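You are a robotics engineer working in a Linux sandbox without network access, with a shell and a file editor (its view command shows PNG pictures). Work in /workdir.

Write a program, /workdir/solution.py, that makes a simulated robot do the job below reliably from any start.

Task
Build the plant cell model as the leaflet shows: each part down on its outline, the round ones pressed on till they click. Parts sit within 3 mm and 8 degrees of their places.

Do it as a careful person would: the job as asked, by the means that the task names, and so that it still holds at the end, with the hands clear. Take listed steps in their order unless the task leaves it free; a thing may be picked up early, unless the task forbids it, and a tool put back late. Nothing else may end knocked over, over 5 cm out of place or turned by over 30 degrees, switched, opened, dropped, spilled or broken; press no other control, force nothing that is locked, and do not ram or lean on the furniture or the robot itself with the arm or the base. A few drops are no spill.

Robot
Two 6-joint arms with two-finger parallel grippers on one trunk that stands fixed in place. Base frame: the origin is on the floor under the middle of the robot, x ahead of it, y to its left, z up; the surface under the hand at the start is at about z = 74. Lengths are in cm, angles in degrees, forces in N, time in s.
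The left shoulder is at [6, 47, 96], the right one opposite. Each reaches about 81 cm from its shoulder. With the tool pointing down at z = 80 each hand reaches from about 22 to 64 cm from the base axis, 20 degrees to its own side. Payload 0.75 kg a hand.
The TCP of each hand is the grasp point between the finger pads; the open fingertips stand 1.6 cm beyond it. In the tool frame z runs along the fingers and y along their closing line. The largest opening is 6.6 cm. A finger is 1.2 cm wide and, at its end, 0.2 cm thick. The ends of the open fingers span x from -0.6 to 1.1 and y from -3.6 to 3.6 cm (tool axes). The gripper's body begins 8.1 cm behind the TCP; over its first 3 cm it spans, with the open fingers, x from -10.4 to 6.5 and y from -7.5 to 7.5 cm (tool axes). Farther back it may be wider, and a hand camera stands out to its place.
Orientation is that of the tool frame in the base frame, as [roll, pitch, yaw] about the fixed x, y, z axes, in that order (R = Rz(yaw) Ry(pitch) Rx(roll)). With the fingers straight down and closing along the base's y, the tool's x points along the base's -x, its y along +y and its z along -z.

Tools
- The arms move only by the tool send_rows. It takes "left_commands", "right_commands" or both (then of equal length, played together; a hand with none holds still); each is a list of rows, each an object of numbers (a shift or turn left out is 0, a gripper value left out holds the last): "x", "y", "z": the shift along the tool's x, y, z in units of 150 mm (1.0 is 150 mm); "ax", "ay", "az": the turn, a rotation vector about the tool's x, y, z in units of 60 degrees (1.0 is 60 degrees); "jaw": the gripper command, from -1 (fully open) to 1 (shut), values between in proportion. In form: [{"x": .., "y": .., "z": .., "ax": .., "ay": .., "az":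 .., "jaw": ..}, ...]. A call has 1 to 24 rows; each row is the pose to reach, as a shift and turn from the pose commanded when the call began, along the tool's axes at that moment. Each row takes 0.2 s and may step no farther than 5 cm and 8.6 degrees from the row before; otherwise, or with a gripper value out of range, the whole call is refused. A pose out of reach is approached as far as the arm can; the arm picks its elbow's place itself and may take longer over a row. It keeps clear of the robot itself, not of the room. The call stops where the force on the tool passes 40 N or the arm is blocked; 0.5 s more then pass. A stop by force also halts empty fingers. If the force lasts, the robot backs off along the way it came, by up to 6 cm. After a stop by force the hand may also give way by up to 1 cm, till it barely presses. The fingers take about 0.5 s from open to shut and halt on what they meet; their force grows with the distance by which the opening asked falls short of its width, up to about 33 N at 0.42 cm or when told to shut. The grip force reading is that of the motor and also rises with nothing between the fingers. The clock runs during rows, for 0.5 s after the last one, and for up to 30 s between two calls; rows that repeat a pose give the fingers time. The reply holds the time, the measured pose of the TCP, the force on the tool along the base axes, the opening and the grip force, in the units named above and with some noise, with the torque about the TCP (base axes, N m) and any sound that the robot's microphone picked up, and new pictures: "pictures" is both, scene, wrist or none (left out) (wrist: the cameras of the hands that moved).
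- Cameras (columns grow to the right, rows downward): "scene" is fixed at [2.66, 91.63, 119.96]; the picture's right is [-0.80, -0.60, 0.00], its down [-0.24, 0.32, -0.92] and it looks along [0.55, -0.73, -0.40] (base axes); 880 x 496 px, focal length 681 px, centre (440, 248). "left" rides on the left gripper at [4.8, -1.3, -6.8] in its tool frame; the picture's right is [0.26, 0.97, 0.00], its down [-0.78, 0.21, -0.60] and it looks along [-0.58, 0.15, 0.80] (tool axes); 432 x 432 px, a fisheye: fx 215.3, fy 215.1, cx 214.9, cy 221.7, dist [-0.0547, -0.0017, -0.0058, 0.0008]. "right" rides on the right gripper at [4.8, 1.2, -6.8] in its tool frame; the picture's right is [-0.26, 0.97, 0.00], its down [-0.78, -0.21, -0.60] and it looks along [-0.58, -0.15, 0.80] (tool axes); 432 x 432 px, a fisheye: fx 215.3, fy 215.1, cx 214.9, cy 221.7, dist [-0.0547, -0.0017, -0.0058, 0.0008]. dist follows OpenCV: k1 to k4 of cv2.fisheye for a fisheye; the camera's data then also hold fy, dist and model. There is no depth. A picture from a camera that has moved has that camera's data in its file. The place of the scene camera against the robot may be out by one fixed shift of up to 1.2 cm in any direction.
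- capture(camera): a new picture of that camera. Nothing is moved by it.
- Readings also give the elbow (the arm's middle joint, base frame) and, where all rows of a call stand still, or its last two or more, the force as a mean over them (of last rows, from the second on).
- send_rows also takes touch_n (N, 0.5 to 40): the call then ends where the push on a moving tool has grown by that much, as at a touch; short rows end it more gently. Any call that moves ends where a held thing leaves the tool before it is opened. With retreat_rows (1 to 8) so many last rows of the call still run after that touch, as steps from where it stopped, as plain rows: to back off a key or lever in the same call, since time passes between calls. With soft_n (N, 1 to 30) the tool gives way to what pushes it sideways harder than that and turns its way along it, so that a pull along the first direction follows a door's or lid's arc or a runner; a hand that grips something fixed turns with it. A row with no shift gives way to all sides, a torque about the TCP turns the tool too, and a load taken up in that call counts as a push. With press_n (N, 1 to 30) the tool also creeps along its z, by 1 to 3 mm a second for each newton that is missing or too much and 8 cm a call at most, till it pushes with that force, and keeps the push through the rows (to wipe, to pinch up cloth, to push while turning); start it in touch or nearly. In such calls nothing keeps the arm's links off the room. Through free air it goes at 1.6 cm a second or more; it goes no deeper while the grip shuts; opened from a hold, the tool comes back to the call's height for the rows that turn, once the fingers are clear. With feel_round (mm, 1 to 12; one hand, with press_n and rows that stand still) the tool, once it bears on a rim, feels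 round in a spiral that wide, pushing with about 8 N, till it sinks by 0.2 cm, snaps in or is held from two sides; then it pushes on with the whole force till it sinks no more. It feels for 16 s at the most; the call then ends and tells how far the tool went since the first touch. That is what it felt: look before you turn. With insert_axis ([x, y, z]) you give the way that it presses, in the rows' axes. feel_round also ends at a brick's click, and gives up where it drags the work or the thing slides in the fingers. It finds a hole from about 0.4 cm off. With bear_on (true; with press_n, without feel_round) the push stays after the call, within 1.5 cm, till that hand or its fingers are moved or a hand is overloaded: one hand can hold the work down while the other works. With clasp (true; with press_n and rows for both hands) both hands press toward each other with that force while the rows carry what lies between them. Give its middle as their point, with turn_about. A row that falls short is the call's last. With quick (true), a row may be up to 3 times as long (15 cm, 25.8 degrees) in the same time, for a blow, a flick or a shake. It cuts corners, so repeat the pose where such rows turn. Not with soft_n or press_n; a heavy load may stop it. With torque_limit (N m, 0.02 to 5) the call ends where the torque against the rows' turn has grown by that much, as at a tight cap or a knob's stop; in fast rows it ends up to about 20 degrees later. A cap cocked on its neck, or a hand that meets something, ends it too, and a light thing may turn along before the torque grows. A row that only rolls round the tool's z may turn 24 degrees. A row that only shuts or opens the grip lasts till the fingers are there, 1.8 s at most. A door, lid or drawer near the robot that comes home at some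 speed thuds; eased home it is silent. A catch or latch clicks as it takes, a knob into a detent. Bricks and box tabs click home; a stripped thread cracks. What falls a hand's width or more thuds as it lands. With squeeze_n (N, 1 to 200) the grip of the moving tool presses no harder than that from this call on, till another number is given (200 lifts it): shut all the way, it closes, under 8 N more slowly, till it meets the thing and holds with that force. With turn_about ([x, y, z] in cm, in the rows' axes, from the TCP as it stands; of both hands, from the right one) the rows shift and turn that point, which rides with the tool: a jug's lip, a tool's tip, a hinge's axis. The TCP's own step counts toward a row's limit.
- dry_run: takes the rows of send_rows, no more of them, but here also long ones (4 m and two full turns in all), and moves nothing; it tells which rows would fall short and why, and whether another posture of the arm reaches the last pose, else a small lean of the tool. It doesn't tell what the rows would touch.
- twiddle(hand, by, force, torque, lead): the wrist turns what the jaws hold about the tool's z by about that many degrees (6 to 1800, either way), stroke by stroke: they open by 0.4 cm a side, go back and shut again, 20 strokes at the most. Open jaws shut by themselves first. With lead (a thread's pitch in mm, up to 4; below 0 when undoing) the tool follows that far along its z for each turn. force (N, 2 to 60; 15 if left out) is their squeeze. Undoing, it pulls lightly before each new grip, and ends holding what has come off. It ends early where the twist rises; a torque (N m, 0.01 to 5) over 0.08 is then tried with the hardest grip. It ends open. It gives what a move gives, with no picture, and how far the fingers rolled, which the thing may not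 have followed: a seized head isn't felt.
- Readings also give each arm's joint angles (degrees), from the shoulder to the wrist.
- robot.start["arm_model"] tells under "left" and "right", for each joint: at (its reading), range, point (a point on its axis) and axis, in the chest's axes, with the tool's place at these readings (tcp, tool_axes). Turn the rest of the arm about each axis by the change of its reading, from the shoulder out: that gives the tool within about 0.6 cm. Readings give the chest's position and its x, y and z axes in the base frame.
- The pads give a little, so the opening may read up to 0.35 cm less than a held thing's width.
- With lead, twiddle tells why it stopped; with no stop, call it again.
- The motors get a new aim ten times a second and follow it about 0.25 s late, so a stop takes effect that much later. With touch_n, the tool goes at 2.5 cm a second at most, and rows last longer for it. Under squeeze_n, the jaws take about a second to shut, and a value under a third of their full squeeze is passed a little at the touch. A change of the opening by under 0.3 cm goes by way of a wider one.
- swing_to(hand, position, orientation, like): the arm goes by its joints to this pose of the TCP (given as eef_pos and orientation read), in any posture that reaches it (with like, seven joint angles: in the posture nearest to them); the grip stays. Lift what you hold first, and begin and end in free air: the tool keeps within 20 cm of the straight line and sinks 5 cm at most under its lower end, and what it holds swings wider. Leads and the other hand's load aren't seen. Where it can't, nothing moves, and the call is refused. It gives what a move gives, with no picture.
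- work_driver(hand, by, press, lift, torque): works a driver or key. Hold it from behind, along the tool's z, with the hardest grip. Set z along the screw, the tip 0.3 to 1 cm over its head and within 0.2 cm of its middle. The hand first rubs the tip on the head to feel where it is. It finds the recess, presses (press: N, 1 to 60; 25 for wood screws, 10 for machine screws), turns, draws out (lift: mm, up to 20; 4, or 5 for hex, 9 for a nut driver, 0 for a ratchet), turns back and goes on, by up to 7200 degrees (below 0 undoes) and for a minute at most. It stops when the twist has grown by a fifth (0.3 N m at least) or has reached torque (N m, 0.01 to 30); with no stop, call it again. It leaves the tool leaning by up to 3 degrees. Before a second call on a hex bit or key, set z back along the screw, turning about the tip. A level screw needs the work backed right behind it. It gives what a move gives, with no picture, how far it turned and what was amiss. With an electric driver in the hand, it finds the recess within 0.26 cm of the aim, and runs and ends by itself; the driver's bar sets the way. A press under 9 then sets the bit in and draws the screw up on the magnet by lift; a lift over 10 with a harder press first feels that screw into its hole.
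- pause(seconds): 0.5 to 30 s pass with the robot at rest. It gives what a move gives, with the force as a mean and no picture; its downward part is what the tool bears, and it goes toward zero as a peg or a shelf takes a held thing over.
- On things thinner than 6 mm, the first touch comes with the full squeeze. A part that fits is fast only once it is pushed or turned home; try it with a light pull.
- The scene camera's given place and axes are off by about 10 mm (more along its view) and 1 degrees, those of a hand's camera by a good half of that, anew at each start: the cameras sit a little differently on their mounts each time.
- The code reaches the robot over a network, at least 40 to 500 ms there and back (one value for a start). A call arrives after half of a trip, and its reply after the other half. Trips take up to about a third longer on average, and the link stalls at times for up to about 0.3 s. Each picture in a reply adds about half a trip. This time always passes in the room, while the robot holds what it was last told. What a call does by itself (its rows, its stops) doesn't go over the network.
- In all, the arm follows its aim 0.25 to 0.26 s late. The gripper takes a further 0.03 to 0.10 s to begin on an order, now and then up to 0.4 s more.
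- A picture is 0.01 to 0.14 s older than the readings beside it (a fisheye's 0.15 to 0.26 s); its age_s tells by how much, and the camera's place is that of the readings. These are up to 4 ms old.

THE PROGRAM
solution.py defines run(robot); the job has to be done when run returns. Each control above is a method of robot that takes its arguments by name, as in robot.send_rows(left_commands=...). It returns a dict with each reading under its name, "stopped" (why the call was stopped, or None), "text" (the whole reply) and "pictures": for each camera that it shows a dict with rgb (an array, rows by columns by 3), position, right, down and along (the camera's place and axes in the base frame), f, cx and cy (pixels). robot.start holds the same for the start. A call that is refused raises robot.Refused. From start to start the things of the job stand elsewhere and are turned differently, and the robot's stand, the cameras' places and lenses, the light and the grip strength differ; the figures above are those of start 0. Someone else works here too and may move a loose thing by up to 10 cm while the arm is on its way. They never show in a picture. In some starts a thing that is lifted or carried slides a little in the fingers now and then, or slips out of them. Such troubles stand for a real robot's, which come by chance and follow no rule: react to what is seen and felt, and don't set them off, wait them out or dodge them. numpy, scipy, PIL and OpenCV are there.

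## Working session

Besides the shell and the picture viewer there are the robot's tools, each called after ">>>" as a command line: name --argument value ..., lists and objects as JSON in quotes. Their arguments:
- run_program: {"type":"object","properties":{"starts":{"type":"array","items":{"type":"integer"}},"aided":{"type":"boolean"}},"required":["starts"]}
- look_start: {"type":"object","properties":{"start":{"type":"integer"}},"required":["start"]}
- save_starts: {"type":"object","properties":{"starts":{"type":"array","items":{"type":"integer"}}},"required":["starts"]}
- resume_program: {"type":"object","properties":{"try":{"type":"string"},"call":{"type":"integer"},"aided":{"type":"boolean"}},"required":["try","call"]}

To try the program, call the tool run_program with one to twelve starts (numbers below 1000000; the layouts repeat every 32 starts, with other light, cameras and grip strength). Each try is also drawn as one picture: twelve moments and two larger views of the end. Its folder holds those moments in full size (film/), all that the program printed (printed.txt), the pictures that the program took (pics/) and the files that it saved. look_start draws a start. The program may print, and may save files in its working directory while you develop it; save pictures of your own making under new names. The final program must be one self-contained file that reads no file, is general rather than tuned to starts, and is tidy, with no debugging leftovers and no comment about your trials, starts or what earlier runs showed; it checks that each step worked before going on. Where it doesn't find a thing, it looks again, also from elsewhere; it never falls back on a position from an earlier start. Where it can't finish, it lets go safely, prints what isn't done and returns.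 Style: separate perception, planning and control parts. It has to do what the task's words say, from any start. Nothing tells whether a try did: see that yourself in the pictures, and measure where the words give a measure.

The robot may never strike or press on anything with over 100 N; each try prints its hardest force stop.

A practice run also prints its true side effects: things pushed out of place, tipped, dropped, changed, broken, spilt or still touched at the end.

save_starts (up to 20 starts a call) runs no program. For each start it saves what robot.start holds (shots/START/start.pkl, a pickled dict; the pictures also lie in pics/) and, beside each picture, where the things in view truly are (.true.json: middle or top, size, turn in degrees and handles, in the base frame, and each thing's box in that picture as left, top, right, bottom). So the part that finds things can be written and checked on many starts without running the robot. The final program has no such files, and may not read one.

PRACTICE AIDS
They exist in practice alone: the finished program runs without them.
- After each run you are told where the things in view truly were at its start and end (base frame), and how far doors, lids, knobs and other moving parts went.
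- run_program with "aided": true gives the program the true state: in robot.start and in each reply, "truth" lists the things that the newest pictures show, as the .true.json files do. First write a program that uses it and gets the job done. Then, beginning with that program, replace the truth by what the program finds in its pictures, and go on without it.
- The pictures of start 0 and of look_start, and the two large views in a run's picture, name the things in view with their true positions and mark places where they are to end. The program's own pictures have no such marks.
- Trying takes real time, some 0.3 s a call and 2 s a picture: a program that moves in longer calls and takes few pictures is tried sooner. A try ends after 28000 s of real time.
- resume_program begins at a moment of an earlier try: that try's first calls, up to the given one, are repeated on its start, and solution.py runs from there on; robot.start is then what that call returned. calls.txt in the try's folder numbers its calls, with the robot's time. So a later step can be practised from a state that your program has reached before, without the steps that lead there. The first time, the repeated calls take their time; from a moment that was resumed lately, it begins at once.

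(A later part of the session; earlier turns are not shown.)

```bash
cd /workdir && cat src/30_view.py src/32_base.py src/34_part.py
```

```text
# ======================================================================
# Perception: pictures
# ======================================================================

class Lens:
    """A hand camera's fisheye, between camera axes and pixels."""

    def __init__(self, picture):
        self.focal = np.array([picture["f"], picture.get("fy", picture["f"])])
        self.centre = np.array([picture["cx"], picture["cy"]])
        self.dist = np.asarray(picture["dist"], float)
        self.height, self.width = picture["rgb"].shape[:2]
        columns, rows = np.meshgrid(np.arange(self.width), np.arange(self.height))
        self.all_rays = self.rays(np.stack([columns, rows], -1)).astype(np.float32)
        self.field = self.in_field(np.stack([columns, rows], -1))

    def in_field(self, pixels):
        return np.hypot(pixels[..., 0] - self.width / 2, pixels[..., 1] - self.height / 2) < self.width / 2 - 7

    def _stretch(self, angle):
        square, k = angle * angle, self.dist
        return 1 + square * (k[0] + square * (k[1] + square * (k[2] + square * k[3])))

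    def pixels(self, points):
        across = np.hypot(points[..., 0], points[..., 1]) + 1e-12
        angle = np.minimum(np.arctan2(across, points[..., 2]), 1.7)
        return points[..., :2] * (angle * self._stretch(angle) / across)[..., None] * self.focal + self.centre

    def rays(self, pixels):
        flat = (np.asarray(pixels, float) - self.centre) / self.focal
        radius = np.linalg.norm(flat, axis=-1) + 1e-12
        angle = radius
        for _ in range(8):
            angle = np.minimum(radius / self._stretch(angle), 1.7)
        return np.concatenate([flat * (np.sin(angle) / radius)[..., None], np.cos(angle)[..., None]], -1)


class Fingers:
    """The two wedge-shaped fingers as a hand's camera sees them."""

    TIP = 1.6

    def __init__(self, mount, gap):
        self.mount, self.gap = mount, gap

    def hide(self, points, margin=0.08):
        """Whether a finger is in front of each point given in the camera's axes."""
        normals = np.array([[0, 0, 1], [-1, 0, 0.36], [1, 0, 0.2], [0, -1, -0.1], [0, 1, 0.44]], np.float32)
        bounds = self.TIP * normals[:, 2] + (0, 0.17, 0.82, -self.gap / 2, self.gap / 2 + 0.18) + margin
        hidden = False
        for side in (1, -1):
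            faces = normals * (1, side, 1)
            room = (bounds - faces @ self.mount[:3, 3]).astype(np.float32)
            rate = points @ (faces @ self.mount[:3, :3]).T.astype(np.float32) + 1e-9
            enter = np.where(rate < 0, room / rate, 0).max(-1)
            leave = np.where(rate > 0, room / rate, 1).min(-1)
            hidden = hidden | (np.maximum(enter, 0) < np.minimum(leave, 1))
        return hidden


class View:
    """One picture of a hand's camera, with the best known poses of that camera and of the cell base."""

    WOOD = np.array([0.23, -0.42, 4.75], np.float32)
    FLOOR_TINT = np.array([-0.2, 0.07, 0.3], np.float32)

    def __init__(self, rgb, lens, pose, fingers, base):
        self.rgb = rgb.astype(np.float32)
        self.log = np.log(self.rgb + 8)
        self.lens, self.pose, self.fingers, self.base = lens, pose, fingers, base
        self.finger_mask = fingers.hide(30 * lens.all_rays)
        self.clear = lens.field & ~self.finger_mask

    @cached_property
    def tint(self):
        """Each pixel's redness, blueness and brightness against the wood, whatever the camera's white balance."""
        red, green, blue = np.moveaxis(self.log, -1, 0)
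        tint = np.stack([red - green, blue - green, self.log.mean(-1)], -1) - self.WOOD
        pixels = 4 * np.argwhere(self.clear[::4, ::4])
        on_floor = off_base(self.base, self.on_plane(pixels[:, ::-1], FLOOR_Z)) < 0
        misses = tint[tuple(pixels.T)] - on_floor[:, None] * self.FLOOR_TINT
        cast = np.zeros(3, np.float32)
        for spread in (0.15, 0.1, 0.07, 0.05, 0.05):
            weights = np.exp(-0.5 * np.square((misses - cast) / (spread, 1.5 * spread, 0.5)).sum(1)) + 1e-9
            cast = (weights @ misses / weights.sum()).astype(np.float32)
        return tint - cast

    @cached_property
    def grain(self):
        """The edges' directions as vectors at twice their angle, about 1 long on any clear edge."""
        smooth = cv2.GaussianBlur(self.log, (0, 0), 0.9)
        right, down = (cv2.Sobel(smooth, cv2.CV_32F, *order, scale=0.125) for order in ((1, 0), (0, 1)))
        right, down = (slope - 0.55 * slope.mean(-1, keepdims=True) for slope in (right, down))
        xx, xy, yy = (right * right).sum(-1), (right * down).sum(-1), (down * down).sum(-1)
        return np.stack([xx - yy, 2 * xy], -1) / (xx + yy + 0.022 ** 2)[..., None]

    def colouring(self, kind):
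        """From 0 to 1: how far each pixel's tint has gone from the wood's toward that of a kind of part."""
        wanted = kind.tint.astype(np.float32)
        return np.clip(self.tint @ wanted / (wanted @ wanted), 0, 1) * self.clear

    def edginess(self, pixels, normals):
        """From -1 to 1: how plainly an edge with that normal runs through each pixel."""
        grain = sample(self.grain, pixels.reshape(-1, pixels.shape[-2], 2)).reshape(pixels.shape)
        return grain[..., 0] * (normals[:, 0] ** 2 - normals[:, 1] ** 2) + grain[..., 1] * 2 * normals.prod(1)

    def pixels(self, points):
        return self.lens.pixels(carry(inverse(self.pose), points))

    def on_plane(self, pixels, height):
        rays = self.lens.rays(pixels) @ self.pose[:3, :3].T
        return self.pose[:3, 3] + rays * ((height - self.pose[2, 3]) / np.minimum(rays[..., 2], -1e-3))[..., None]

    def _look_up(self, mask, pixels):
        index = np.round(pixels).astype(int)
        return mask[np.clip(index[..., 1], 0, self.lens.height - 1), np.clip(index[..., 0], 0, self.lens.width - 1)]

    def is_clear(self, pixels):
        return self._look_up(self.clear, pixels)

    def before_fingers(self, pixels, points):
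        """Whether points in the camera's axes, at those pixels, stand out against a finger behind them."""
        return self._look_up(self.finger_mask, pixels) & ~self.fingers.hide(points)

    def cover(self, points):
        """Marks as hidden all that lies behind a convex body, given by points in the room."""
        mask = np.zeros(self.clear.shape, np.uint8)
        cv2.fillConvexPoly(mask, cv2.convexHull(np.round(self.pixels(points)).astype(np.int32)), 1)
        self.clear &= cv2.dilate(mask, np.ones((7, 7))) == 0

    def from_above(self, image, points):
        """One of the view's images at a grid of points in the room, and where they are seen."""
        pixels = self.pixels(points)
        return sample(image, pixels), self.is_clear(pixels)


def level_grid(middle, half, height, scale):
    """Points of a level square, scale to the cm: columns run along x, rows along y."""
    steps = np.arange(-round(half * scale), round(half * scale) + 1) / scale
    x, y = np.meshgrid(middle[0] + steps, middle[1] + steps)
    return np.stack([x, y, np.full_like(x, height)], -1)


def sample(image, pixels):
    pixels = pixels.astype(np.float32)
    return cv2.remap(image, pixels[..., 0], pixels[..., 1], cv2.INTER_LINEAR, borderMode=cv2.BORDER_REPLICATE)


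def profiles(image, pixels, normals, offsets):
    """Picture values along each normal, averaged over three parallel lines."""
    lines = pixels[:, None] + offsets[None, :, None] * normals[:, None]
    sideways = np.c_[-normals[:, 1], normals[:, 0]][:, None]
    return sum(sample(image, lines + k * sideways) for k in (-1, 0, 1)) / 3


def peak_near(response, index):
    """Sub-sample place of the maximum of each row next to index."""
    rows = np.arange(len(index))
    index = np.clip(index, 3, response.shape[1] - 4)
    index = index - 2 + np.argmax(np.stack([response[rows, index + k] for k in range(-2, 3)], 1), 1)
    before, here, after = (response[rows, index + k] for k in (-1, 0, 1))
    return index + np.clip(0.5 * (before - after) / np.minimum(before - 2 * here + after, -1e-9), -1, 1)


def edge_normals(lens, pose, points, tangents):
    """Pixels of a model's edge points and the edges' normals in the picture."""
    pixels = lens.pixels(carry(pose, points))
    along = unit(lens.pixels(carry(pose, points + 0.01 * tangents)) - pixels)
    return pixels, np.c_[-along[:, 1], along[:, 0]]


def edge_gradients(lens, pose, points, normals):
    """Pixels of model points, and how they move along their normals with a twist of the model."""
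    seen = carry(pose, points)
    pixels = lens.pixels(seen)
    slope = np.stack([((lens.pixels(seen + 1e-3 * axis) - pixels) * normals).sum(1) * 1e3
                      for axis in pose[:3, :3].T], 1)
    return pixels, np.c_[slope, np.radians(np.cross(points, slope))]


@dataclass
class Edges:
    """Points on a model's edges, their normals in a picture, where it shows them, and with what weight."""
    points: np.ndarray
    normals: np.ndarray
    found: np.ndarray
    weights: np.ndarray

    @staticmethod
    def join(groups):
        return Edges(*map(np.concatenate, zip(*((one.points, one.normals, one.found, one.weights) for one in groups))))


@dataclass
class Fit:
    """A model's pose in the camera, and how many of its visible edge points lie on edges."""
    pose: np.ndarray
    hits: int
    visible: int

    @property
    def support(self):
        return self.hits / max(self.visible, 1)


def fit_edges(lens, pose, edges, scale, guess, spread):
    """Robustly fits a pose in the camera to edges, and tells which of them it meets.

    The pose is held to a guess within a spread: six twists of the model, or their sizes along its own axes.
    """
    spread = np.diag(spread) if np.ndim(spread) == 1 else spread
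    prior, misses = np.linalg.inv(spread.T @ spread), np.full(len(edges.points), np.inf)
    for _ in range(4 if len(edges.points) >= 8 else 0):
        pixels, jacobian = edge_gradients(lens, pose, edges.points, edges.normals)
        misses = ((edges.found - pixels) * edges.normals).sum(1)
        trust = edges.weights / (1 + np.square(misses / scale)) ** 2 / scale ** 2
        pull = jacobian.T @ (trust * misses) + prior @ twist_of(inverse(pose) @ guess)
        pose = pose @ twist(np.linalg.solve(jacobian.T @ (jacobian * trust[:, None]) + prior, pull))
    return pose, (abs(misses) < 1.0) & (edges.weights > 0.09)
# ======================================================================
# Perception: the cell base
# ======================================================================

class BaseTracker:
    """Finds the cell base's pose in a camera from its rim, its printed outlines and the parts that sit on it."""

    OUTER, INNER_TOP, INNER_FOOT = range(3)

    def __init__(self):
        points, tangents, inks, owners = [], [], [], []
        for number, slot in enumerate(SLOTS):
            if slot.z == 0:
                kind = slot.kind
                ring, along = oval(kind.length / 2 + 0.018, kind.width / 2 + 0.02, kind.power,
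                                   int(6 * (kind.length + kind.width)))
                points.append(carry(slot.pose, ring))
                tangents.append(along @ slot.pose[:3, :3].T)
                inks += [self._ink_filter(kind.ink)] * len(ring)
                owners += [number] * len(ring)
        self.outline, self.outline_tangents = np.vstack(points), np.vstack(tangents)
        self.inks, self.owners = np.array(inks, np.float32), np.array(owners)
        self.outer = octagon(*BASE_HALF, BASE_CORNER)
        self.inner = octagon(BASE_HALF[0] - RIM_WIDTH, BASE_HALF[1] - RIM_WIDTH, BASE_CORNER - 0.586 * RIM_WIDTH)
        rim = []
        for edge, (corners, z) in enumerate([(self.outer, RIM_HEIGHT), (self.inner, RIM_HEIGHT), (self.inner, 0)]):
            for a, b in zip(corners, np.roll(corners, -1, 0)):
                count = int(np.linalg.norm(b - a) * 1.5)
                rim += [[*(a + (b - a) * k / (count + 1)), z, *unit(b - a), 0, edge] for k in range(1, count + 1)]
        rim = np.array(rim)
        self.rim, self.rim_tangents, self.rim_edges = rim[:, :3], rim[:, 3:6], rim[:, 6]
        self.rim_outward = np.cross(self.rim_tangents, (0, 0, 1))

    @staticmethod
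    def _ink_filter(ink):
        contrast = np.log(np.array(ink) + 8) - np.log(FLOOR_COLOUR + 8)
        weights = contrast - 0.84 * contrast.mean()
        return weights / (weights @ contrast)

    def _outline_edges(self, view, pose, reach, placed):
        eye = inverse(pose)[:3, 3]
        sharp = eye[2] / np.square(self.outline - eye).sum(1) * view.lens.focal[0] > 4.5
        pixels, normals = edge_normals(view.lens, pose, self.outline, self.outline_tangents)
        use = sharp & ~np.isin(self.owners, [SLOTS.index(slot) for slot in placed]) & view.is_clear(pixels)
        if not use.any():
            return Edges(self.outline[use], normals[use], pixels[use], np.zeros(0))
        pixels, normals, side = pixels[use], normals[use], 9
        offsets = np.arange(-reach - 5, reach + 5.1, 0.5)
        values = profiles(view.log, pixels, normals, offsets)
        ink = gaussian_filter1d(np.einsum("nsc,nc->ns", values, self.inks[use]), 1.5, axis=1)
        rise, fall = (ink[:, side:-side] - other for other in (ink[:, :-2 * side], ink[:, 2 * side:]))
        index, rows = np.minimum(rise, fall).argmax(1), np.arange(len(pixels))
        flanks = np.minimum(values[rows, index], values[rows, index + 2 * side])
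        seen = (np.minimum(rise, fall)[rows, index] > 0.2) & (flanks[:, 1] > np.log(60))
        found = pixels + (offsets[side] + 0.5 * peak_near(rise + fall, index))[:, None] * normals
        return Edges(self.outline[use], normals, found, 1.0 * seen)

    def _rim_edges(self, view, pose, reach):
        eye = inverse(pose)[:3, 3]
        within = ((eye - self.rim) * self.rim_outward).sum(1) < 0
        pixels, normals = edge_normals(view.lens, pose, self.rim, self.rim_tangents)
        outward = view.lens.pixels(carry(pose, self.rim + 0.01 * self.rim_outward)) - pixels
        normals *= np.sign((outward * normals).sum(1))[:, None]
        use = np.where(self.rim_edges == self.INNER_TOP, ~within, within) & view.is_clear(pixels)
        if not use.any():
            return Edges(self.rim[use], normals[use], pixels[use], np.zeros(0))
        pixels, normals, side = pixels[use], normals[use], 7
        outer = (self.rim_edges[use] == self.OUTER)[:, None]
        offsets = np.arange(-reach - 5, reach + 5.1, 0.5)
        values = profiles(view.rgb, pixels, normals, offsets)
        step = gaussian_filter1d(np.where(outer, values[..., 0] - 0.8 * values[..., 1], -values[..., 0]), 2, 1, 1)
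        before, after = np.roll(values, side, 1), np.roll(values, -side, 1)
        green, other = np.where(outer[..., None], before, after), np.where(outer[..., None], after, before)
        warmth = other[..., 0] / (other[..., 1] + 1)
        fits = ((green[..., 1] > 1.05 * green[..., 0]) & (green[..., 1] > 1.25 * green[..., 2]) & (other[..., 0] > 60)
                & np.where(outer, warmth > 1.12, (abs(warmth - 1) < 0.13) & (other[..., 0] > 1.5 * green[..., 0])))
        index = (step * fits)[:, side:-side].argmax(1) + side
        seen = (step * fits)[np.arange(len(index)), index] > 1.5
        found = pixels + (offsets[0] + 0.5 * peak_near(step, index))[:, None] * normals
        return Edges(self.rim[use], normals, found, 0.5 * seen)

    @staticmethod
    def _part_edges(view, pose, reach, slot):
        edges = SHAPES[slot.kind].measure(view, pose @ slot.pose, reach, above=0.6)
        share = np.clip(8 / np.linalg.norm((pose @ slot.pose)[:3, 3]), 0.25, 1) ** 2
        step = 1 if share > 0.5 else 2 if share > 0.2 else 4
        return Edges(carry(slot.pose, edges.points[::step]), edges.normals[::step], edges.found[::step],
                     0.4 * edges.weights[::step])

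    def fit(self, view, guess, placed, rough=False):
        """Refines a guess of the base's pose in the camera; placed lists the slots that hold their parts."""
        pose = guess
        for reach in (30, 20, 12, 7, 4, 3, 2) if rough else (10, 6, 4, 3, 2):
            groups = [self._rim_edges(view, pose, reach)]
            groups += [self._outline_edges(view, pose, min(reach, 7), placed)] if reach <= 10 else []
            groups += [self._part_edges(view, pose, reach, slot) for slot in placed if reach <= 4]
            pose, hits = fit_edges(view.lens, pose, Edges.join(groups), max(reach, 3) / 3.5, guess, (2, 2, 1, 4, 4, 8))
        return Fit(pose, int(hits.sum()), len(hits))

    def search(self, view, middle):
        """Rough level poses of the base within 32 cm of middle, from its pale floor in a green rim."""
        scale, half = 2.0, 52.0
        top, seen = view.from_above(view.rgb, level_grid(middle, half, FLOOR_Z, scale))
        red, green, blue = np.moveaxis(top + 1, -1, 0)
        pale = seen & (abs(red / green - 1) < 0.12) & (blue / green > 0.5) & (blue / green < 0.8) & (green > 90)
        rim = seen & (green > 1.2 * red) & (green > 1.3 * blue)
        other = seen & ~pale & ~rim
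        best = (-np.inf,)
        for yaw in range(0, 180, 5):
            masks = []
            for corners in (self.inner, self.outer * 1.03, self.outer * 1.15):
                masks.append(np.zeros((85, 85), np.float32))
                polygon = corners @ turn((0, 0, yaw))[:2, :2].T * scale + 42
                cv2.fillConvexPoly(masks[-1], np.round(polygon * 16).astype(np.int32), 1.0, shift=4)
            floor, wall, outside = masks[0], masks[1] - masks[0], masks[2] - masks[1]
            score = sum(cv2.matchTemplate(mask.astype(np.float32), gain, cv2.TM_CCORR) for mask, gain in
                        ((pale, floor - wall - 2 * outside), (rim, 3 * wall), (other, -0.5 * floor - wall)))
            _, value, _, place = cv2.minMaxLoc(score)
            best = max(best, (value, yaw, place))
        x, y = np.asarray(middle[:2]) + (np.array(best[2]) + 42) / scale - half
        return [level_frame(x, y, FLOOR_Z, best[1] + flip) for flip in (0, 180)]

    def discover(self, view, placed):
        """The base's fit wherever a view shows it plainly enough to tell which way round it lies, or None."""
        guesses = inverse(view.pose) @ self.search(view, view.base[:3, 3])
        worse, fit = sorted((self.fit(view, guess, placed, True) for guess in guesses), key=lambda fit: fit.hits)
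        return fit if fit.support > 0.55 and fit.hits > max(worse.hits + 25, 80) else None

    def locate(self, view, placed):
        """The base's fit in a view: near where it was, or else wherever the view shows it; None if it doesn't."""
        for rough in (False, True):
            fit = self.fit(view, inverse(view.pose) @ view.base, placed, rough)
            if fit.support > 0.62 and fit.hits > 60:
                return self.fit(view, fit.pose, placed)
        return self.discover(view, placed)
# ======================================================================
# Perception: the parts
# ======================================================================

class Shape:
    """A part's convex body, with its foot in the plane z = 0, and its outline in pictures."""

    RING = 48
    BEVEL = (0.12, 0.12)

    def __init__(self, kind):
        self.kind = kind
        a, b, top = kind.bloom * kind.length / 2, kind.bloom * kind.width / 2, kind.height
        if kind.dome:
            slope = np.radians(np.arange(0, 90, 9))
            levels = [(0, 0), *zip(a * (1 - np.cos(slope)), top - kind.dome * (1 - np.sin(slope)))]
        else:
            border, step = kind.plate or self.BEVEL
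            levels = [(0, 0), (0, top - step), (border, top)]
        rings = [oval(a - inset, b - inset, kind.power, self.RING) for inset, _ in levels]
        self.cloud = np.vstack([ring + (0, 0, z) for (ring, _), (_, z) in zip(rings, levels)])
        self.shoulder, self.shoulder_tangents = self.cloud[self.RING:2 * self.RING], rings[1][1]
        self.plate, self.plate_tangents = self.cloud[-self.RING::2], rings[-1][1][::2]

    def lowest(self, pose):
        return pose[2, 3] + (self.cloud @ pose[2, :3]).min()

    def outline(self, pose, count=64):
        """Points and tangents of the silhouette, for a pose in the camera."""
        seen = carry(pose, self.cloud)
        ahead = unit(seen.mean(0))
        across = unit(np.cross(ahead, (0, 1, 0.01)))
        flat = np.c_[seen @ across, seen @ np.cross(ahead, across)] / np.maximum(seen @ ahead, 0.1)[:, None]
        hull = cv2.convexHull(flat.astype(np.float32), returnPoints=False)[:, 0]
        hull = np.r_[hull, hull[0]]
        along = np.r_[0, np.cumsum(np.linalg.norm(np.diff(flat[hull], axis=0), axis=1))]
        marks = np.linspace(0, along[-1], count, endpoint=False)
        points = np.stack([np.interp(marks, along, column) for column in self.cloud[hull].T], 1)
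        return points, unit(np.roll(points, -1, 0) - np.roll(points, 1, 0))

    def crease(self, pose):
        """The stretch of a flat top's edge that lies inside the silhouette."""
        sight = unit(inverse(pose)[:3, 3] - self.shoulder)
        facing = (sight * np.cross(self.shoulder_tangents, (0, 0, 1))).sum(1) > 0.2
        use = facing & (sight[:, 2] > 0.2) & (self.kind.dome == 0)
        return self.shoulder[use], self.shoulder_tangents[use]

    def edges(self, pose, count=64):
        """The silhouette, the crease, and the edge of the pale plate that some parts have on top."""
        use = (unit(inverse(pose)[:3, 3] - self.plate)[:, 2] > 0.3) & bool(self.kind.plate)
        pieces = self.outline(pose, count), self.crease(pose), (self.plate[use], self.plate_tangents[use])
        return [np.vstack(column) for column in zip(*pieces)]

    def measure(self, view, pose, reach, above=-1.0):
        """The visible edges above a height on the part, sought within a reach in pixels."""
        points, tangents = self.edges(pose)
        pixels, normals = edge_normals(view.lens, pose, points, tangents)
        use = view.is_clear(pixels) | (view.lens.in_field(pixels) & view.before_fingers(pixels, carry(pose, points)))
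        use &= points[:, 2] > above
        points, pixels, normals = points[use], pixels[use], normals[use]
        if not use.any():
            return Edges(points, normals, pixels, np.zeros(0))
        offsets = np.arange(-reach - 3, reach + 3.1, 0.5)
        steepness = np.linalg.norm(gaussian_filter1d(profiles(view.rgb, pixels, normals, offsets), 1.5, 1, 1), axis=2)
        match = view.edginess(pixels + offsets[:, None, None] * normals, normals).T
        merit = np.sqrt(steepness) * np.maximum(match, 0) * np.exp(-0.3 * np.square(offsets / reach))
        index = merit[:, 6:-6].argmax(1) + 6
        found = pixels + (offsets[0] + 0.5 * peak_near(steepness, index))[:, None] * normals
        return Edges(points, normals, found, np.clip(match[np.arange(len(index)), index], 0, 1) ** 2)

    def search(self, view, poses, shifts, above=-1.0):
        """Of all the poses in the camera, each with all the shifts, the one whose edges and colour match best."""
        colouring = view.colouring(self.kind)
        best, best_score = poses[0], -np.inf
        for pose in poses:
            points, tangents = self.edges(pose, 36)
            weights = np.where(points[:, 2] > 0.5, 1.0, 0.5 * (points[:, 2] > above))
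            pixels = view.lens.pixels(carry(pose, points) + shifts[:, None])
            match = view.edginess(pixels, edge_normals(view.lens, pose, points, tangents)[1])
            ring = pixels[:, :36]
            spokes = ring - ring.mean(1, keepdims=True)
            filling = sample(colouring, ring - 0.25 * spokes) - sample(colouring, ring + 0.25 * spokes)
            clear = view.is_clear(pixels)
            scores = np.where(clear, match, 0.3) @ weights / weights.sum() + 0.5 * (filling * clear[:, :36]).mean(1)
            wall = self.crease(pose)[0][::2] * (1, 1, 0.5)
            if len(wall):
                wall = view.lens.pixels(carry(pose, wall) + shifts[:, None])
                scores += 0.4 * np.where(view.is_clear(wall), sample(colouring, wall) - 0.7, 0).mean(1)
            if scores.max() > best_score:
                best, best_score = shifted(pose, shifts[scores.argmax()]), scores.max()
        return best, best_score

    def fit(self, view, guess, spread, above=-1.0):
        """Refines a pose in the camera that is good to a few pixels, held to the guess within a spread."""
        pose = guess
        for reach in (3.5, 2.5, 1.5, 1.5):
            edges = self.measure(view, pose, reach, above)
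            pose, hits = fit_edges(view.lens, pose, edges, reach / 2.2, guess, spread)
        clear = view.is_clear(edges.found)
        return Fit(pose, int((hits & clear).sum()), max(clear.sum(), 20))

    def tints(self, view, pose):
        """The tints at points spread within the silhouette."""
        pixels = view.lens.pixels(carry(pose, self.outline(pose, 24)[0]))
        middle = pixels.mean(0)
        within = middle + (pixels - middle) * np.array([0.25, 0.5, 0.65, 0.8])[:, None, None]
        return sample(view.tint, within)[view.is_clear(within)]


SHAPES = {kind: Shape(kind) for kind in KINDS}
```

```bash
cd /workdir && cat src/36_find.py src/38_terrain.py src/40_bench.py src/50_kin.py
```

```text
@dataclass(eq=False)
class Part:
    """A loose part, with the pose of its foot in the room and how sure that sighting is."""
    kind: Kind
    pose: np.ndarray
    sureness: float = 1.0
    failed_headings: list = field(default_factory=list)

    @property
    def middle(self):
        return carry(self.pose, (0, 0, self.kind.height / 2))

    @property
    def upright(self):
        return lean_of(self.pose) < 8

    @property
    def body(self):
        return carry(self.pose, SHAPES[self.kind].cloud)

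    def move_to(self, pose):
        """Takes a newly seen pose, the way round that is nearest to the old one."""
        twist_round = wrap(yaw_of(inverse(self.pose) @ pose))
        back = twist_round if self.kind.round else twist_round - wrap(twist_round, 180)
        self.pose = pose @ frame(axes=level_axes(-back))
        if lean_of(self.pose) < 3:
            self.pose = levelled(self.pose, self.pose[2, 3])

    def footprint(self, margin=0.0):
        """Points whose convex hull, seen from above, is the part grown by a margin."""
        body = self.body
        return body + margin * unit((body - self.middle) * (1, 1, 0))


def tint_miss(kind, tints):
    """How far tints are from those that a kind of part shows."""
    span = np.subtract(kind.deep, kind.pale)
    rest = tints[..., :2] - kind.pale
    rest = rest - np.clip(rest @ span / (span @ span), 0, 1)[..., None] * span
    shade = tints[..., 2] - np.clip(tints[..., 2], *kind.brightness)
    return np.sqrt(np.square(rest).sum(-1) + np.square(0.4 * shade)) / max(np.linalg.norm(kind.tint[:2]) / 0.4, 1)


def is_wood(tints):
    """Wood keeps its hue in shade and glare, which only deepen or pale it."""
    paleness = tints[..., 1]
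    return ((abs(tints[..., 0] + 0.4 * paleness) < 0.085) & (paleness > -0.25) & (paleness < 0.17)
            & (tints[..., 2] > -1.0))


def is_floor(tints):
    return (np.linalg.norm(tints[..., :2] - View.FLOOR_TINT[:2], axis=-1) < 0.13) & (tints[..., 2] > -1.0)


class PartFinder:
    """Finds the loose parts in one view: spots of their colour first, then their outline round each spot."""

    SCALE = 3.0

    def __init__(self, view, ground):
        self.view, self.base, self.ground = view, view.base, ground
        eye = view.pose[:3, 3]
        self.grid = level_grid(eye, max(1.45 * (eye[2] - TABLE_Z), 20), TABLE_Z + 1.5, self.SCALE)
        on_base = off_base(self.base, self.grid) < 0
        self.grid[on_base, 2] += FLOOR_HEIGHT
        self.tint, self.seen = view.from_above(view.tint, self.grid)

    def _blurred(self, radius):
        weight = self.seen.astype(np.float32)
        total, count = (cv2.GaussianBlur(image, (0, 0), radius * self.SCALE)
                        for image in (self.tint * weight[..., None], weight))
        return total / np.maximum(count, 1e-3)[..., None]

    def spots(self, kind, most=8):
        inner, outer = self._blurred(0.22 * kind.width), self._blurred(0.7 * kind.width + 0.5)
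        contrast = ((inner - outer) @ unit(kind.tint) * (tint_miss(kind, inner) < 0.17) * self.seen).astype(np.float32)
        size = 2 * int(kind.length * self.SCALE / 2) + 1
        peaks = (contrast >= cv2.dilate(contrast, np.ones((size, size)))) & (contrast > 0.12 * np.linalg.norm(kind.tint))
        return self.grid[peaks][np.argsort(-contrast[peaks])[:most]]

    def _surround(self, shape, pose):
        """The share of bare ground round an outline."""
        view = self.view
        pixels = view.lens.pixels(carry(pose, shape.outline(pose, 24)[0]))
        per_cm = view.lens.focal[0] / np.linalg.norm(pose[:3, 3])
        ring = pixels + unit(pixels - pixels.mean(0)) * per_cm * np.array([0.6, 1.0])[:, None, None]
        tints = sample(view.tint, ring)[view.is_clear(ring)]
        near_base = off_base(self.base, (view.pose @ pose)[:3, 3]) < 1
        return (is_wood(tints) | (is_floor(tints) & near_base)).sum() / max(len(tints), 12)

    def examine(self, kind, spot, rests=(np.eye(3),)):
        """The part of that kind that best fits round a spot, in one of the given ways of resting."""
        view, shape = self.view, SHAPES[kind]
        ground = self.ground(spot)
        sight = spot - view.pose[:3, 3]
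        spot = spot + 0.7 * unit(sight) * (1, 1, 0)
        into_camera, poses = inverse(view.pose), []
        for rest in rests:
            turns = [0] if kind.round and rest[2, 2] > 0.9 else range(0, 180 if rest[2, 2] > 0.9 else 360, 12)
            for yaw in turns:
                axes = turn((0, 0, yaw)) @ rest
                place = np.r_[spot[:2] - axes[:2, 2] * kind.height / 2, ground - (shape.cloud @ axes[2]).min()]
                poses.append(into_camera @ frame(place, axes))
        step = max(0.17, 2 * np.linalg.norm(poses[0][:3, 3]) / view.lens.focal[0])
        rough, score = shape.search(view, poses, lattice(1.3 + 0.1 * kind.length, step, view.pose[:2, :3]))
        if score < 0.3:
            return None
        upright = lean_of(view.pose @ rough) < 1
        fit = shape.fit(view, rough, (0.6, 0.6, 0.35, 0.3, 0.3, 8) if upright else (0.4, 0.4, 0.4, 5, 5, 5))
        tints = shape.tints(view, fit.pose)
        if len(tints) < 40:
            return None
        misses = {other: tint_miss(other, tints.mean(0)) for other in KINDS}
        colour = np.exp(-np.square(misses[kind] / 0.15)) * (misses[kind] < min(misses.values()) + 0.04)
        near = np.interp(np.linalg.norm(fit.pose[:3, 3]), (14, 17), (0.85, 0))
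        alone = np.interp(self._surround(shape, fit.pose), (0.3, 0.75), (near, 1))
        return Part(kind, view.pose @ fit.pose, fit.support * colour * alone)

    def find(self, kinds, expected):
        """The parts of some kinds that the view shows, also looked for where some are expected."""
        spots = [(kind, spot) for kind in kinds for spot in self.spots(kind)]
        spots += [(part.kind, part.middle) for part in expected
                  if all(kind != part.kind or np.linalg.norm((spot - part.middle)[:2]) > 1 for kind, spot in spots)]
        parts = [self.examine(kind, spot) for kind, spot in spots]
        return distinct([part for part in parts if part and part.sureness >= 0.3])

    def shows(self, part):
        """Whether the part would be in plain sight."""
        near = apart(part.pose, self.view.pose) < 1.2 * (self.view.pose[2, 3] - TABLE_Z)
        return near and self.view.is_clear(self.view.pixels(part.body[::8])).mean() > 0.85


def distinct(parts):
    """The surest of the sightings at each place."""
    kept = []
    for part in sorted(parts, key=lambda part: -part.sureness):
        if all(np.linalg.norm((part.middle - other.middle)[:2]) > 0.5 * (part.kind.width + other.kind.width)
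               for other in kept):
            kept.append(part)
    return kept


def slid_in_sight(pose, camera, height):
    """A pose moved to another height along the line in which a camera sees it."""
    sight = raised(pose, 1)[:3, 3] - camera[:3, 3]
    return shifted(pose, sight * (height - pose[2, 3]) / sight[2])


def refit_standing(view, kind, guess, ground, reach, yaws=(0,)):
    """The pose in the room, and the support, of a part that stands within reach of a guess, at about a height."""
    shape, into_camera = SHAPES[kind], inverse(view.pose)
    shifts, results = lattice(reach, 0.12, guess[:3, :2].T @ view.pose[:3, :3]), []
    for rise in (-0.25, 0, 0.25, 0.5):
        seen = into_camera @ slid_in_sight(guess, view.pose, ground + rise)
        rough, score = shape.search(view, seen @ frame(axes=level_axes((0,) if kind.round else yaws)), shifts)
        fit = shape.fit(view, rough, (0.4, 0.4, 0.15, 0.3, 0.3, 6))
        pose = view.pose @ fit.pose
        results.append((fit.support + 0.3 * score - 0.4 * (pose[2, 3] - ground - 0.1) ** 2, pose, fit.support))
    return max(results, key=lambda result: result[0])[1:]


def refit_held(view, kind, held):
    """The pose in the tool, and the support, of a held part that may have slid, swung or turned square in the fingers."""
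    shape, from_tool, pivot = SHAPES[kind], inverse(view.fingers.mount), frame(GRIP_POINT)
    above, skew = -1.0 if kind.dome else 0.5, 0 if kind.round else wrap(heading_of(inverse(held)), 90)

    def play(shift, swing):
        steps = np.diag([shift, 0.03 + 0.003 * abs(skew), shift, 0.3, swing, 0])[:5]
        return np.array([twist_of(inverse(held) @ pivot @ twist(step) @ inverse(pivot) @ held) for step in steps]
                        + [(0, 0, 0, 0, 0, 0.5 + 0.2 * abs(skew))])

    fit = shape.fit(view, from_tool @ held, play(0.07, 0.6), above)
    if fit.support < 0.8:
        swung = [from_tool @ pivot @ frame(axes=turn((0, swing, 0))) @ inverse(pivot) @ held @ frame(axes=level_axes(yaw))
                 for swing in range(-36, 37, 6) for yaw in np.linspace(0, skew, int(abs(skew) / 4) + 1)]
        rough, _ = shape.search(view, swung, lattice(1.2, 0.12, from_tool[:3, [0, 2]].T), above)
        slid = shape.fit(view, rough, play(0.3, 3), above)
        fit = slid if slid.support > max(fit.support + 0.15, 0.6) else fit
    return view.fingers.mount @ fit.pose, fit.support


def seat_support(view, kind, seat):
    """From 0 to 1: how plainly a view shows a part right at a pose in the room."""
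    shape = SHAPES[kind]
    fit = shape.fit(view, inverse(view.pose) @ seat, (0.05, 0.05, 0.03, 0.2, 0.2, 1), above=0.6)
    tints = shape.tints(view, fit.pose)
    return fit.support * (is_floor(tints).sum() < 0.5 * len(tints) or kind is STARCH)
# ======================================================================
# Perception: the table
# ======================================================================

class Terrain:
    """A map of the table from above, without the kit: its heights, and where a part could be set down."""

    SCALE = 4.0
    CORNER = np.array([10.0, -80.0])
    SIZE = (85, 160)
    TRAY_HALF = np.array([12.5, 10.5, 0.0])
    TRAY_FLOOR, TRAY_RIM, TRAY_RIM_WIDTH = 0.6, 1.0, 0.8
    CLUTTER_SLOPE = 2.5

    def __init__(self, views, base, parts):
        x, y = (corner + np.arange(size * self.SCALE) / self.SCALE for corner, size in zip(self.CORNER, self.SIZE))
        self.points = np.stack(np.broadcast_arrays(x[:, None], y[None], TABLE_Z + 0.7), -1)
        seen, wood, paleness = np.sum([self._survey(view) for view in views], axis=0, dtype=np.float32)
        loose, spanned = np.zeros((2, *seen.shape), np.float32)
        for part in parts:
            self.paint(loose, part.footprint(1.2), 1)
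        self.paint(spanned, np.vstack([base_corners(base)] + [part.footprint(3.0) for part in parts]), 1)
        beside_base = off_base(base, self.points)
        clutter = np.uint8((wood < 0.4 * seen) & (loose == 0) & (beside_base > 1.5))
        for operation, size in ((cv2.MORPH_OPEN, 5), (cv2.MORPH_CLOSE, 13)):
            clutter = cv2.morphologyEx(clutter, operation, np.ones((size, size)))
        self.heights = TABLE_Z + self.CLUTTER_SLOPE * self.depth_within(clutter)
        self.level = (spanned > 0) & (seen > 0) & (clutter == 0)
        paleness = np.where((wood > 0) & (clutter == 0) & (beside_base > 0), paleness / np.maximum(wood, 1), -0.05)
        for tray in self._trays(np.float32(paleness), 1 - loose, spanned):
            outside = self._off_tray(tray, self.points)
            rim = (outside < 0) & (outside > -self.TRAY_RIM_WIDTH)
            self.heights[outside < 0] = TABLE_Z + np.where(rim, self.TRAY_RIM, self.TRAY_FLOOR)[outside < 0]
            self.level &= ~rim

    def _survey(self, view):
        """Which cells a view shows, which of them are wood, and how pale that wood is."""
        eye = view.pose[:3, 3]
        tint, seen = view.from_above(view.tint, self.points)
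        seen &= np.linalg.norm(self.points[..., :2] - eye[:2], axis=-1) < 1.5 * (eye[2] - TABLE_Z)
        seen = cv2.erode(np.uint8(seen), np.ones((5, 5))) > 0
        tint = cv2.GaussianBlur(tint, (0, 0), 1.0)
        wood = seen & is_wood(tint)
        return seen, wood, wood * np.clip(tint @ (-1, 1, 0.15), -0.12, 0.15)

    def _off_tray(self, tray, points):
        return (abs(carry(inverse(tray), points)) - self.TRAY_HALF)[..., :2].max(-1)

    def _trays(self, paleness, valid, area):
        """The poses of the wooden trays, which are paler than the table, with their middles in an area."""
        patch = level_grid((0, 0), 18, 0, self.SCALE).transpose(1, 0, 2)
        yaws, contrasts = np.arange(-90, 90, 5), []
        for yaw in yaws:
            outside = self._off_tray(level_frame(0, 0, 0, yaw), patch)
            inner, outer = (cv2.filter2D(paleness * valid, -1, band) / (cv2.filter2D(valid, -1, band) + 1)
                            for band in (np.float32(abs(outside - half) < abs(half)) for half in (-1.5, 0.6)))
            contrasts.append((inner - outer) * area)
        contrasts, trays = np.array(contrasts), []
        while contrasts.max() > 0.07:
            index, row, column = np.unravel_index(contrasts.argmax(), contrasts.shape)
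            trays.append(level_frame(*self.points[row, column], yaws[index]))
            contrasts[:, np.linalg.norm(self.points - trays[-1][:3, 3], axis=-1) < 26] = 0
        return trays

    def depth_within(self, mask):
        return cv2.distanceTransform(np.uint8(mask), cv2.DIST_L2, 5) / self.SCALE

    def paint(self, image, points, value):
        """Raises a map to a value within the convex hull of points."""
        cells = np.round((points[:, 1::-1] - self.CORNER[::-1]) * self.SCALE * 16).astype(np.int32)
        layer = cv2.fillConvexPoly(np.zeros_like(image), cv2.convexHull(cells), float(value), shift=4)
        np.maximum(image, layer, out=image)

    def at(self, image, points):
        cells = np.round((points[..., :2] - self.CORNER) * self.SCALE).astype(int)
        return image[np.clip(cells[..., 0], 0, image.shape[0] - 1), np.clip(cells[..., 1], 0, image.shape[1] - 1)]
# ======================================================================
# Perception: what is known of the table
# ======================================================================

@dataclass
class Bench:
    """The cell base, the slots that hold their parts, and the sightings of loose parts."""
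    base: np.ndarray
    terrain: Terrain = None
    parts: list = field(default_factory=list)
    placed: list = field(default_factory=list)

    @property
    def open_slots(self):
        return [slot for slot in SLOTS if slot not in self.placed]

    @property
    def placed_parts(self):
        return [Part(slot.kind, self.base @ slot.pose) for slot in self.placed]

    def ground(self, point):
        """The height at which a part would stand at that point."""
        if off_base(self.base, point) < 0:
            return FLOOR_Z
        if self.terrain is None:
            return TABLE_Z + Terrain.TRAY_FLOOR / 2
        return min(self.terrain.at(self.terrain.heights, point), TABLE_Z + Terrain.TRAY_FLOOR)

    def wanted(self, kind):
        return sum(slot.kind == kind for slot in self.open_slots)

    def loose(self, kind):
        """The surest sightings of a kind, as many as the model still needs."""
        sightings = [part for part in self.parts if part.kind == kind]
        return sorted(sightings, key=lambda part: -part.sureness)[:self.wanted(kind)]

    @property
    def loose_parts(self):
        return [part for kind in KINDS for part in self.loose(kind)]

    def update(self, view, kinds=KINDS):
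        """Takes in what a view shows of the loose parts, and doubts those that it should show and doesn't."""
        finder, kinds = PartFinder(view, self.ground), [kind for kind in kinds if self.wanted(kind)]
        missed = [part for part in self.parts if part.kind in kinds and finder.shows(part)]
        for seen in finder.find(kinds, missed):
            if any(apart(seen.pose, part.pose) < 1 and part.kind == seen.kind for part in self.placed_parts):
                continue
            known = [part for part in self.parts if part.kind == seen.kind and apart(part.pose, seen.pose) < 2]
            if not known:
                self.parts.append(seen)
                continue
            part = known[0]
            if seen.sureness > part.sureness - 0.25 or part in missed:
                part.move_to(seen.pose)
            part.sureness = min(max(part.sureness, seen.sureness) + 0.15 * min(part.sureness, seen.sureness), 1)
            missed = [other for other in missed if other is not part]
        for part in missed:
            part.sureness *= 0.5
        self.parts = [part for part in distinct(self.parts) if part.sureness >= 0.3]


# ======================================================================
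# The arms' geometry and its calibration
# ======================================================================

class Kinematics:
    """One arm's geometry as its motors read it."""

    def __init__(self, model, chest):
        upright, points, axes, limits = np.eye(4), [], [], []
        for angle, point, axis, span in zip(model["at"], model["point"], model["axis"], model["range"]):
            if any(axis):
                points.append(carry(upright, point) + chest)
                axes.append(np.round(upright[:3, :3] @ axis))
                limits.append(span)
                upright = upright @ self._about(np.array(point), -angle * unit(np.array(axis)))
        self.points, self.axes, self.limits = np.array(points), np.array(axes), np.array(limits)
        self.tip = carry(upright, model["tcp"]) + chest
        self.shoulder = self.points[1]
        upper = self.points[2] - self.shoulder
        self.upper_arm, self.crank = np.hypot(upper[0], upper[2]), bearing((upper[2], upper[0]))
        self.forearm = self.points[4, 2] - self.points[2, 2]
        self.hand = self.tip[2] - self.points[4, 2]

    @staticmethod
    def _about(point, vector):
        axes = turn(vector)
        return frame(point - axes @ point, axes)

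    def chain(self, joints):
        """The tool's pose, and a point and the axis of each joint."""
        pose, points, axes = np.eye(4), [], []
        for angle, point, axis in zip(joints, self.points, self.axes):
            points.append(carry(pose, point))
            axes.append(pose[:3, :3] @ axis)
            pose = pose @ self._about(point, angle * axis)
        return pose @ frame(self.tip), np.array(points), np.array(axes)

    def forward(self, joints):
        return self.chain(joints)[0]

    def wrist(self, pose):
        """From the shoulder to the wrist."""
        return pose[..., :3, 3] - self.hand * pose[..., :3, 2] - self.shoulder

    def inverse(self, pose):
        """Joint angles of a pose, or of a stack of poses, elbow up; the arm stretches toward a pose out of reach."""
        x, y, z = np.moveaxis(self.wrist(pose), -1, 0)
        a, b = self.upper_arm, self.forearm
        bend = np.arccos(np.clip((x * x + y * y + z * z - a * a - b * b) / (2 * a * b), -1, 0.985))
        waist, lift = bearing((x, y)), bearing((z, np.hypot(x, y))) - bearing((a + b * np.cos(bend), b * np.sin(bend)))
        forearm = tool_axes(waist, 180 - lift - np.degrees(bend))
        rest = np.moveaxis(np.swapaxes(forearm, -1, -2) @ pose[..., :3, :3], (-2, -1), (0, 1))
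        hand = bearing(rest[:2, 2]), bearing((rest[2, 2], np.hypot(*rest[:2, 2]))), bearing((-rest[2, 0], rest[2, 1]))
        return np.stack([waist, lift - self.crank, np.degrees(bend) + self.crank, *hand], -1) * self.axes.sum(1)

    def jacobian(self, joints):
        """Shift (cm) and turn (degrees) of the tool per degree of each joint."""
        pose, points, axes = self.chain(joints)
        return np.c_[np.radians(np.cross(axes, pose[:3, 3] - points)), axes].T

    def leverage(self, joints):
        """The lever of the hand's weight about each joint, about 1 when stretched out."""
        pose, points, axes = self.chain(joints)
        middle = pose[:3, 3] - self.hand / 2 * pose[:3, 2]
        return (np.cross(middle - points, (0, 0, -1)) * axes).sum(1) / (1, 50, 30, 10, 10, 10)


class ArmModel:
    """Where a hand and its camera truly are for given readings: joint offsets, sag and the camera's seat."""

    SPREAD = np.r_[1.5, 1.0, 1.0, 3.0, 2.0, 3.0,
                   1e-3, 0.4, 0.4, 0.5, 0.5, 1e-3,
                   0.5, 0.5, 0.9, 0.6, 0.6, 0.6]

    def __init__(self, kinematics, mount):
        self.kinematics, self.given_mount = kinematics, mount
        self.values = np.zeros(len(self.SPREAD))

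    @property
    def mount(self):
        return self.given_mount @ twist(self.values[12:])

    @property
    def offsets(self):
        return self.values[:6]

    def bias(self, joints):
        return self.offsets + self.values[6:12] * self.kinematics.leverage(joints)

    def tool(self, joints):
        return self.kinematics.forward(joints + self.bias(joints))

    def camera(self, joints):
        return self.tool(joints) @ self.mount

    def joints(self, tool):
        true = self.kinematics.inverse(tool)
        return true - self.bias(true)


class Calibration:
    """Fits the arms' models to sights of the cell base, which lies level on the table."""

    def __init__(self, models):
        self.models = models
        self.sights = []
        self.series = 0

    def add_sight(self, model, joints, base_in_camera):
        self.sights.append((model, joints, model.kinematics.leverage(joints), base_in_camera, self.series))

    def note_base_moved(self):
        self.series += 1

    def _misses(self, all_values):
        values_of = dict(zip(self.models, np.split(all_values, len(self.models))))
        misses, groups = [], {}
        for model, joints, leverage, base_in_camera, series in self.sights:
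            values = values_of[model]
            tool = model.kinematics.forward(joints + values[:6] + values[6:12] * leverage)
            base = tool @ model.given_mount @ twist(values[12:]) @ base_in_camera
            misses += [(base[2, 3] - FLOOR_Z) / 0.12, *(np.degrees(base[:2, 2]) / 0.25)]
            groups.setdefault(series, []).append(base)
        for bases in groups.values():
            places = np.array([[*base[:2, 3], yaw_of(inverse(bases[0]) @ base)] for base in bases])
            misses += list(((places - places.mean(0)) / (0.15, 0.15, 0.35)).ravel())
        return np.array(misses)

    def solve(self):
        values = np.concatenate([model.values for model in self.models])
        spread = np.tile(ArmModel.SPREAD, len(self.models))
        for tolerance in (20, 4, 2):
            misses = self._misses(values)
            jacobian = np.stack([self._misses(values + 1e-4 * step) - misses for step in np.eye(len(values))], 1) * 1e4
            trust = 1 / (1 + np.square(misses / tolerance))
            normal = jacobian.T @ (jacobian * trust[:, None]) + np.diag(spread ** -2)
            values = values - np.linalg.solve(normal, jacobian.T @ (trust * misses) + values / spread ** 2)
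        for model, part in zip(self.models, np.split(values, len(self.models))):
            model.values = part
```

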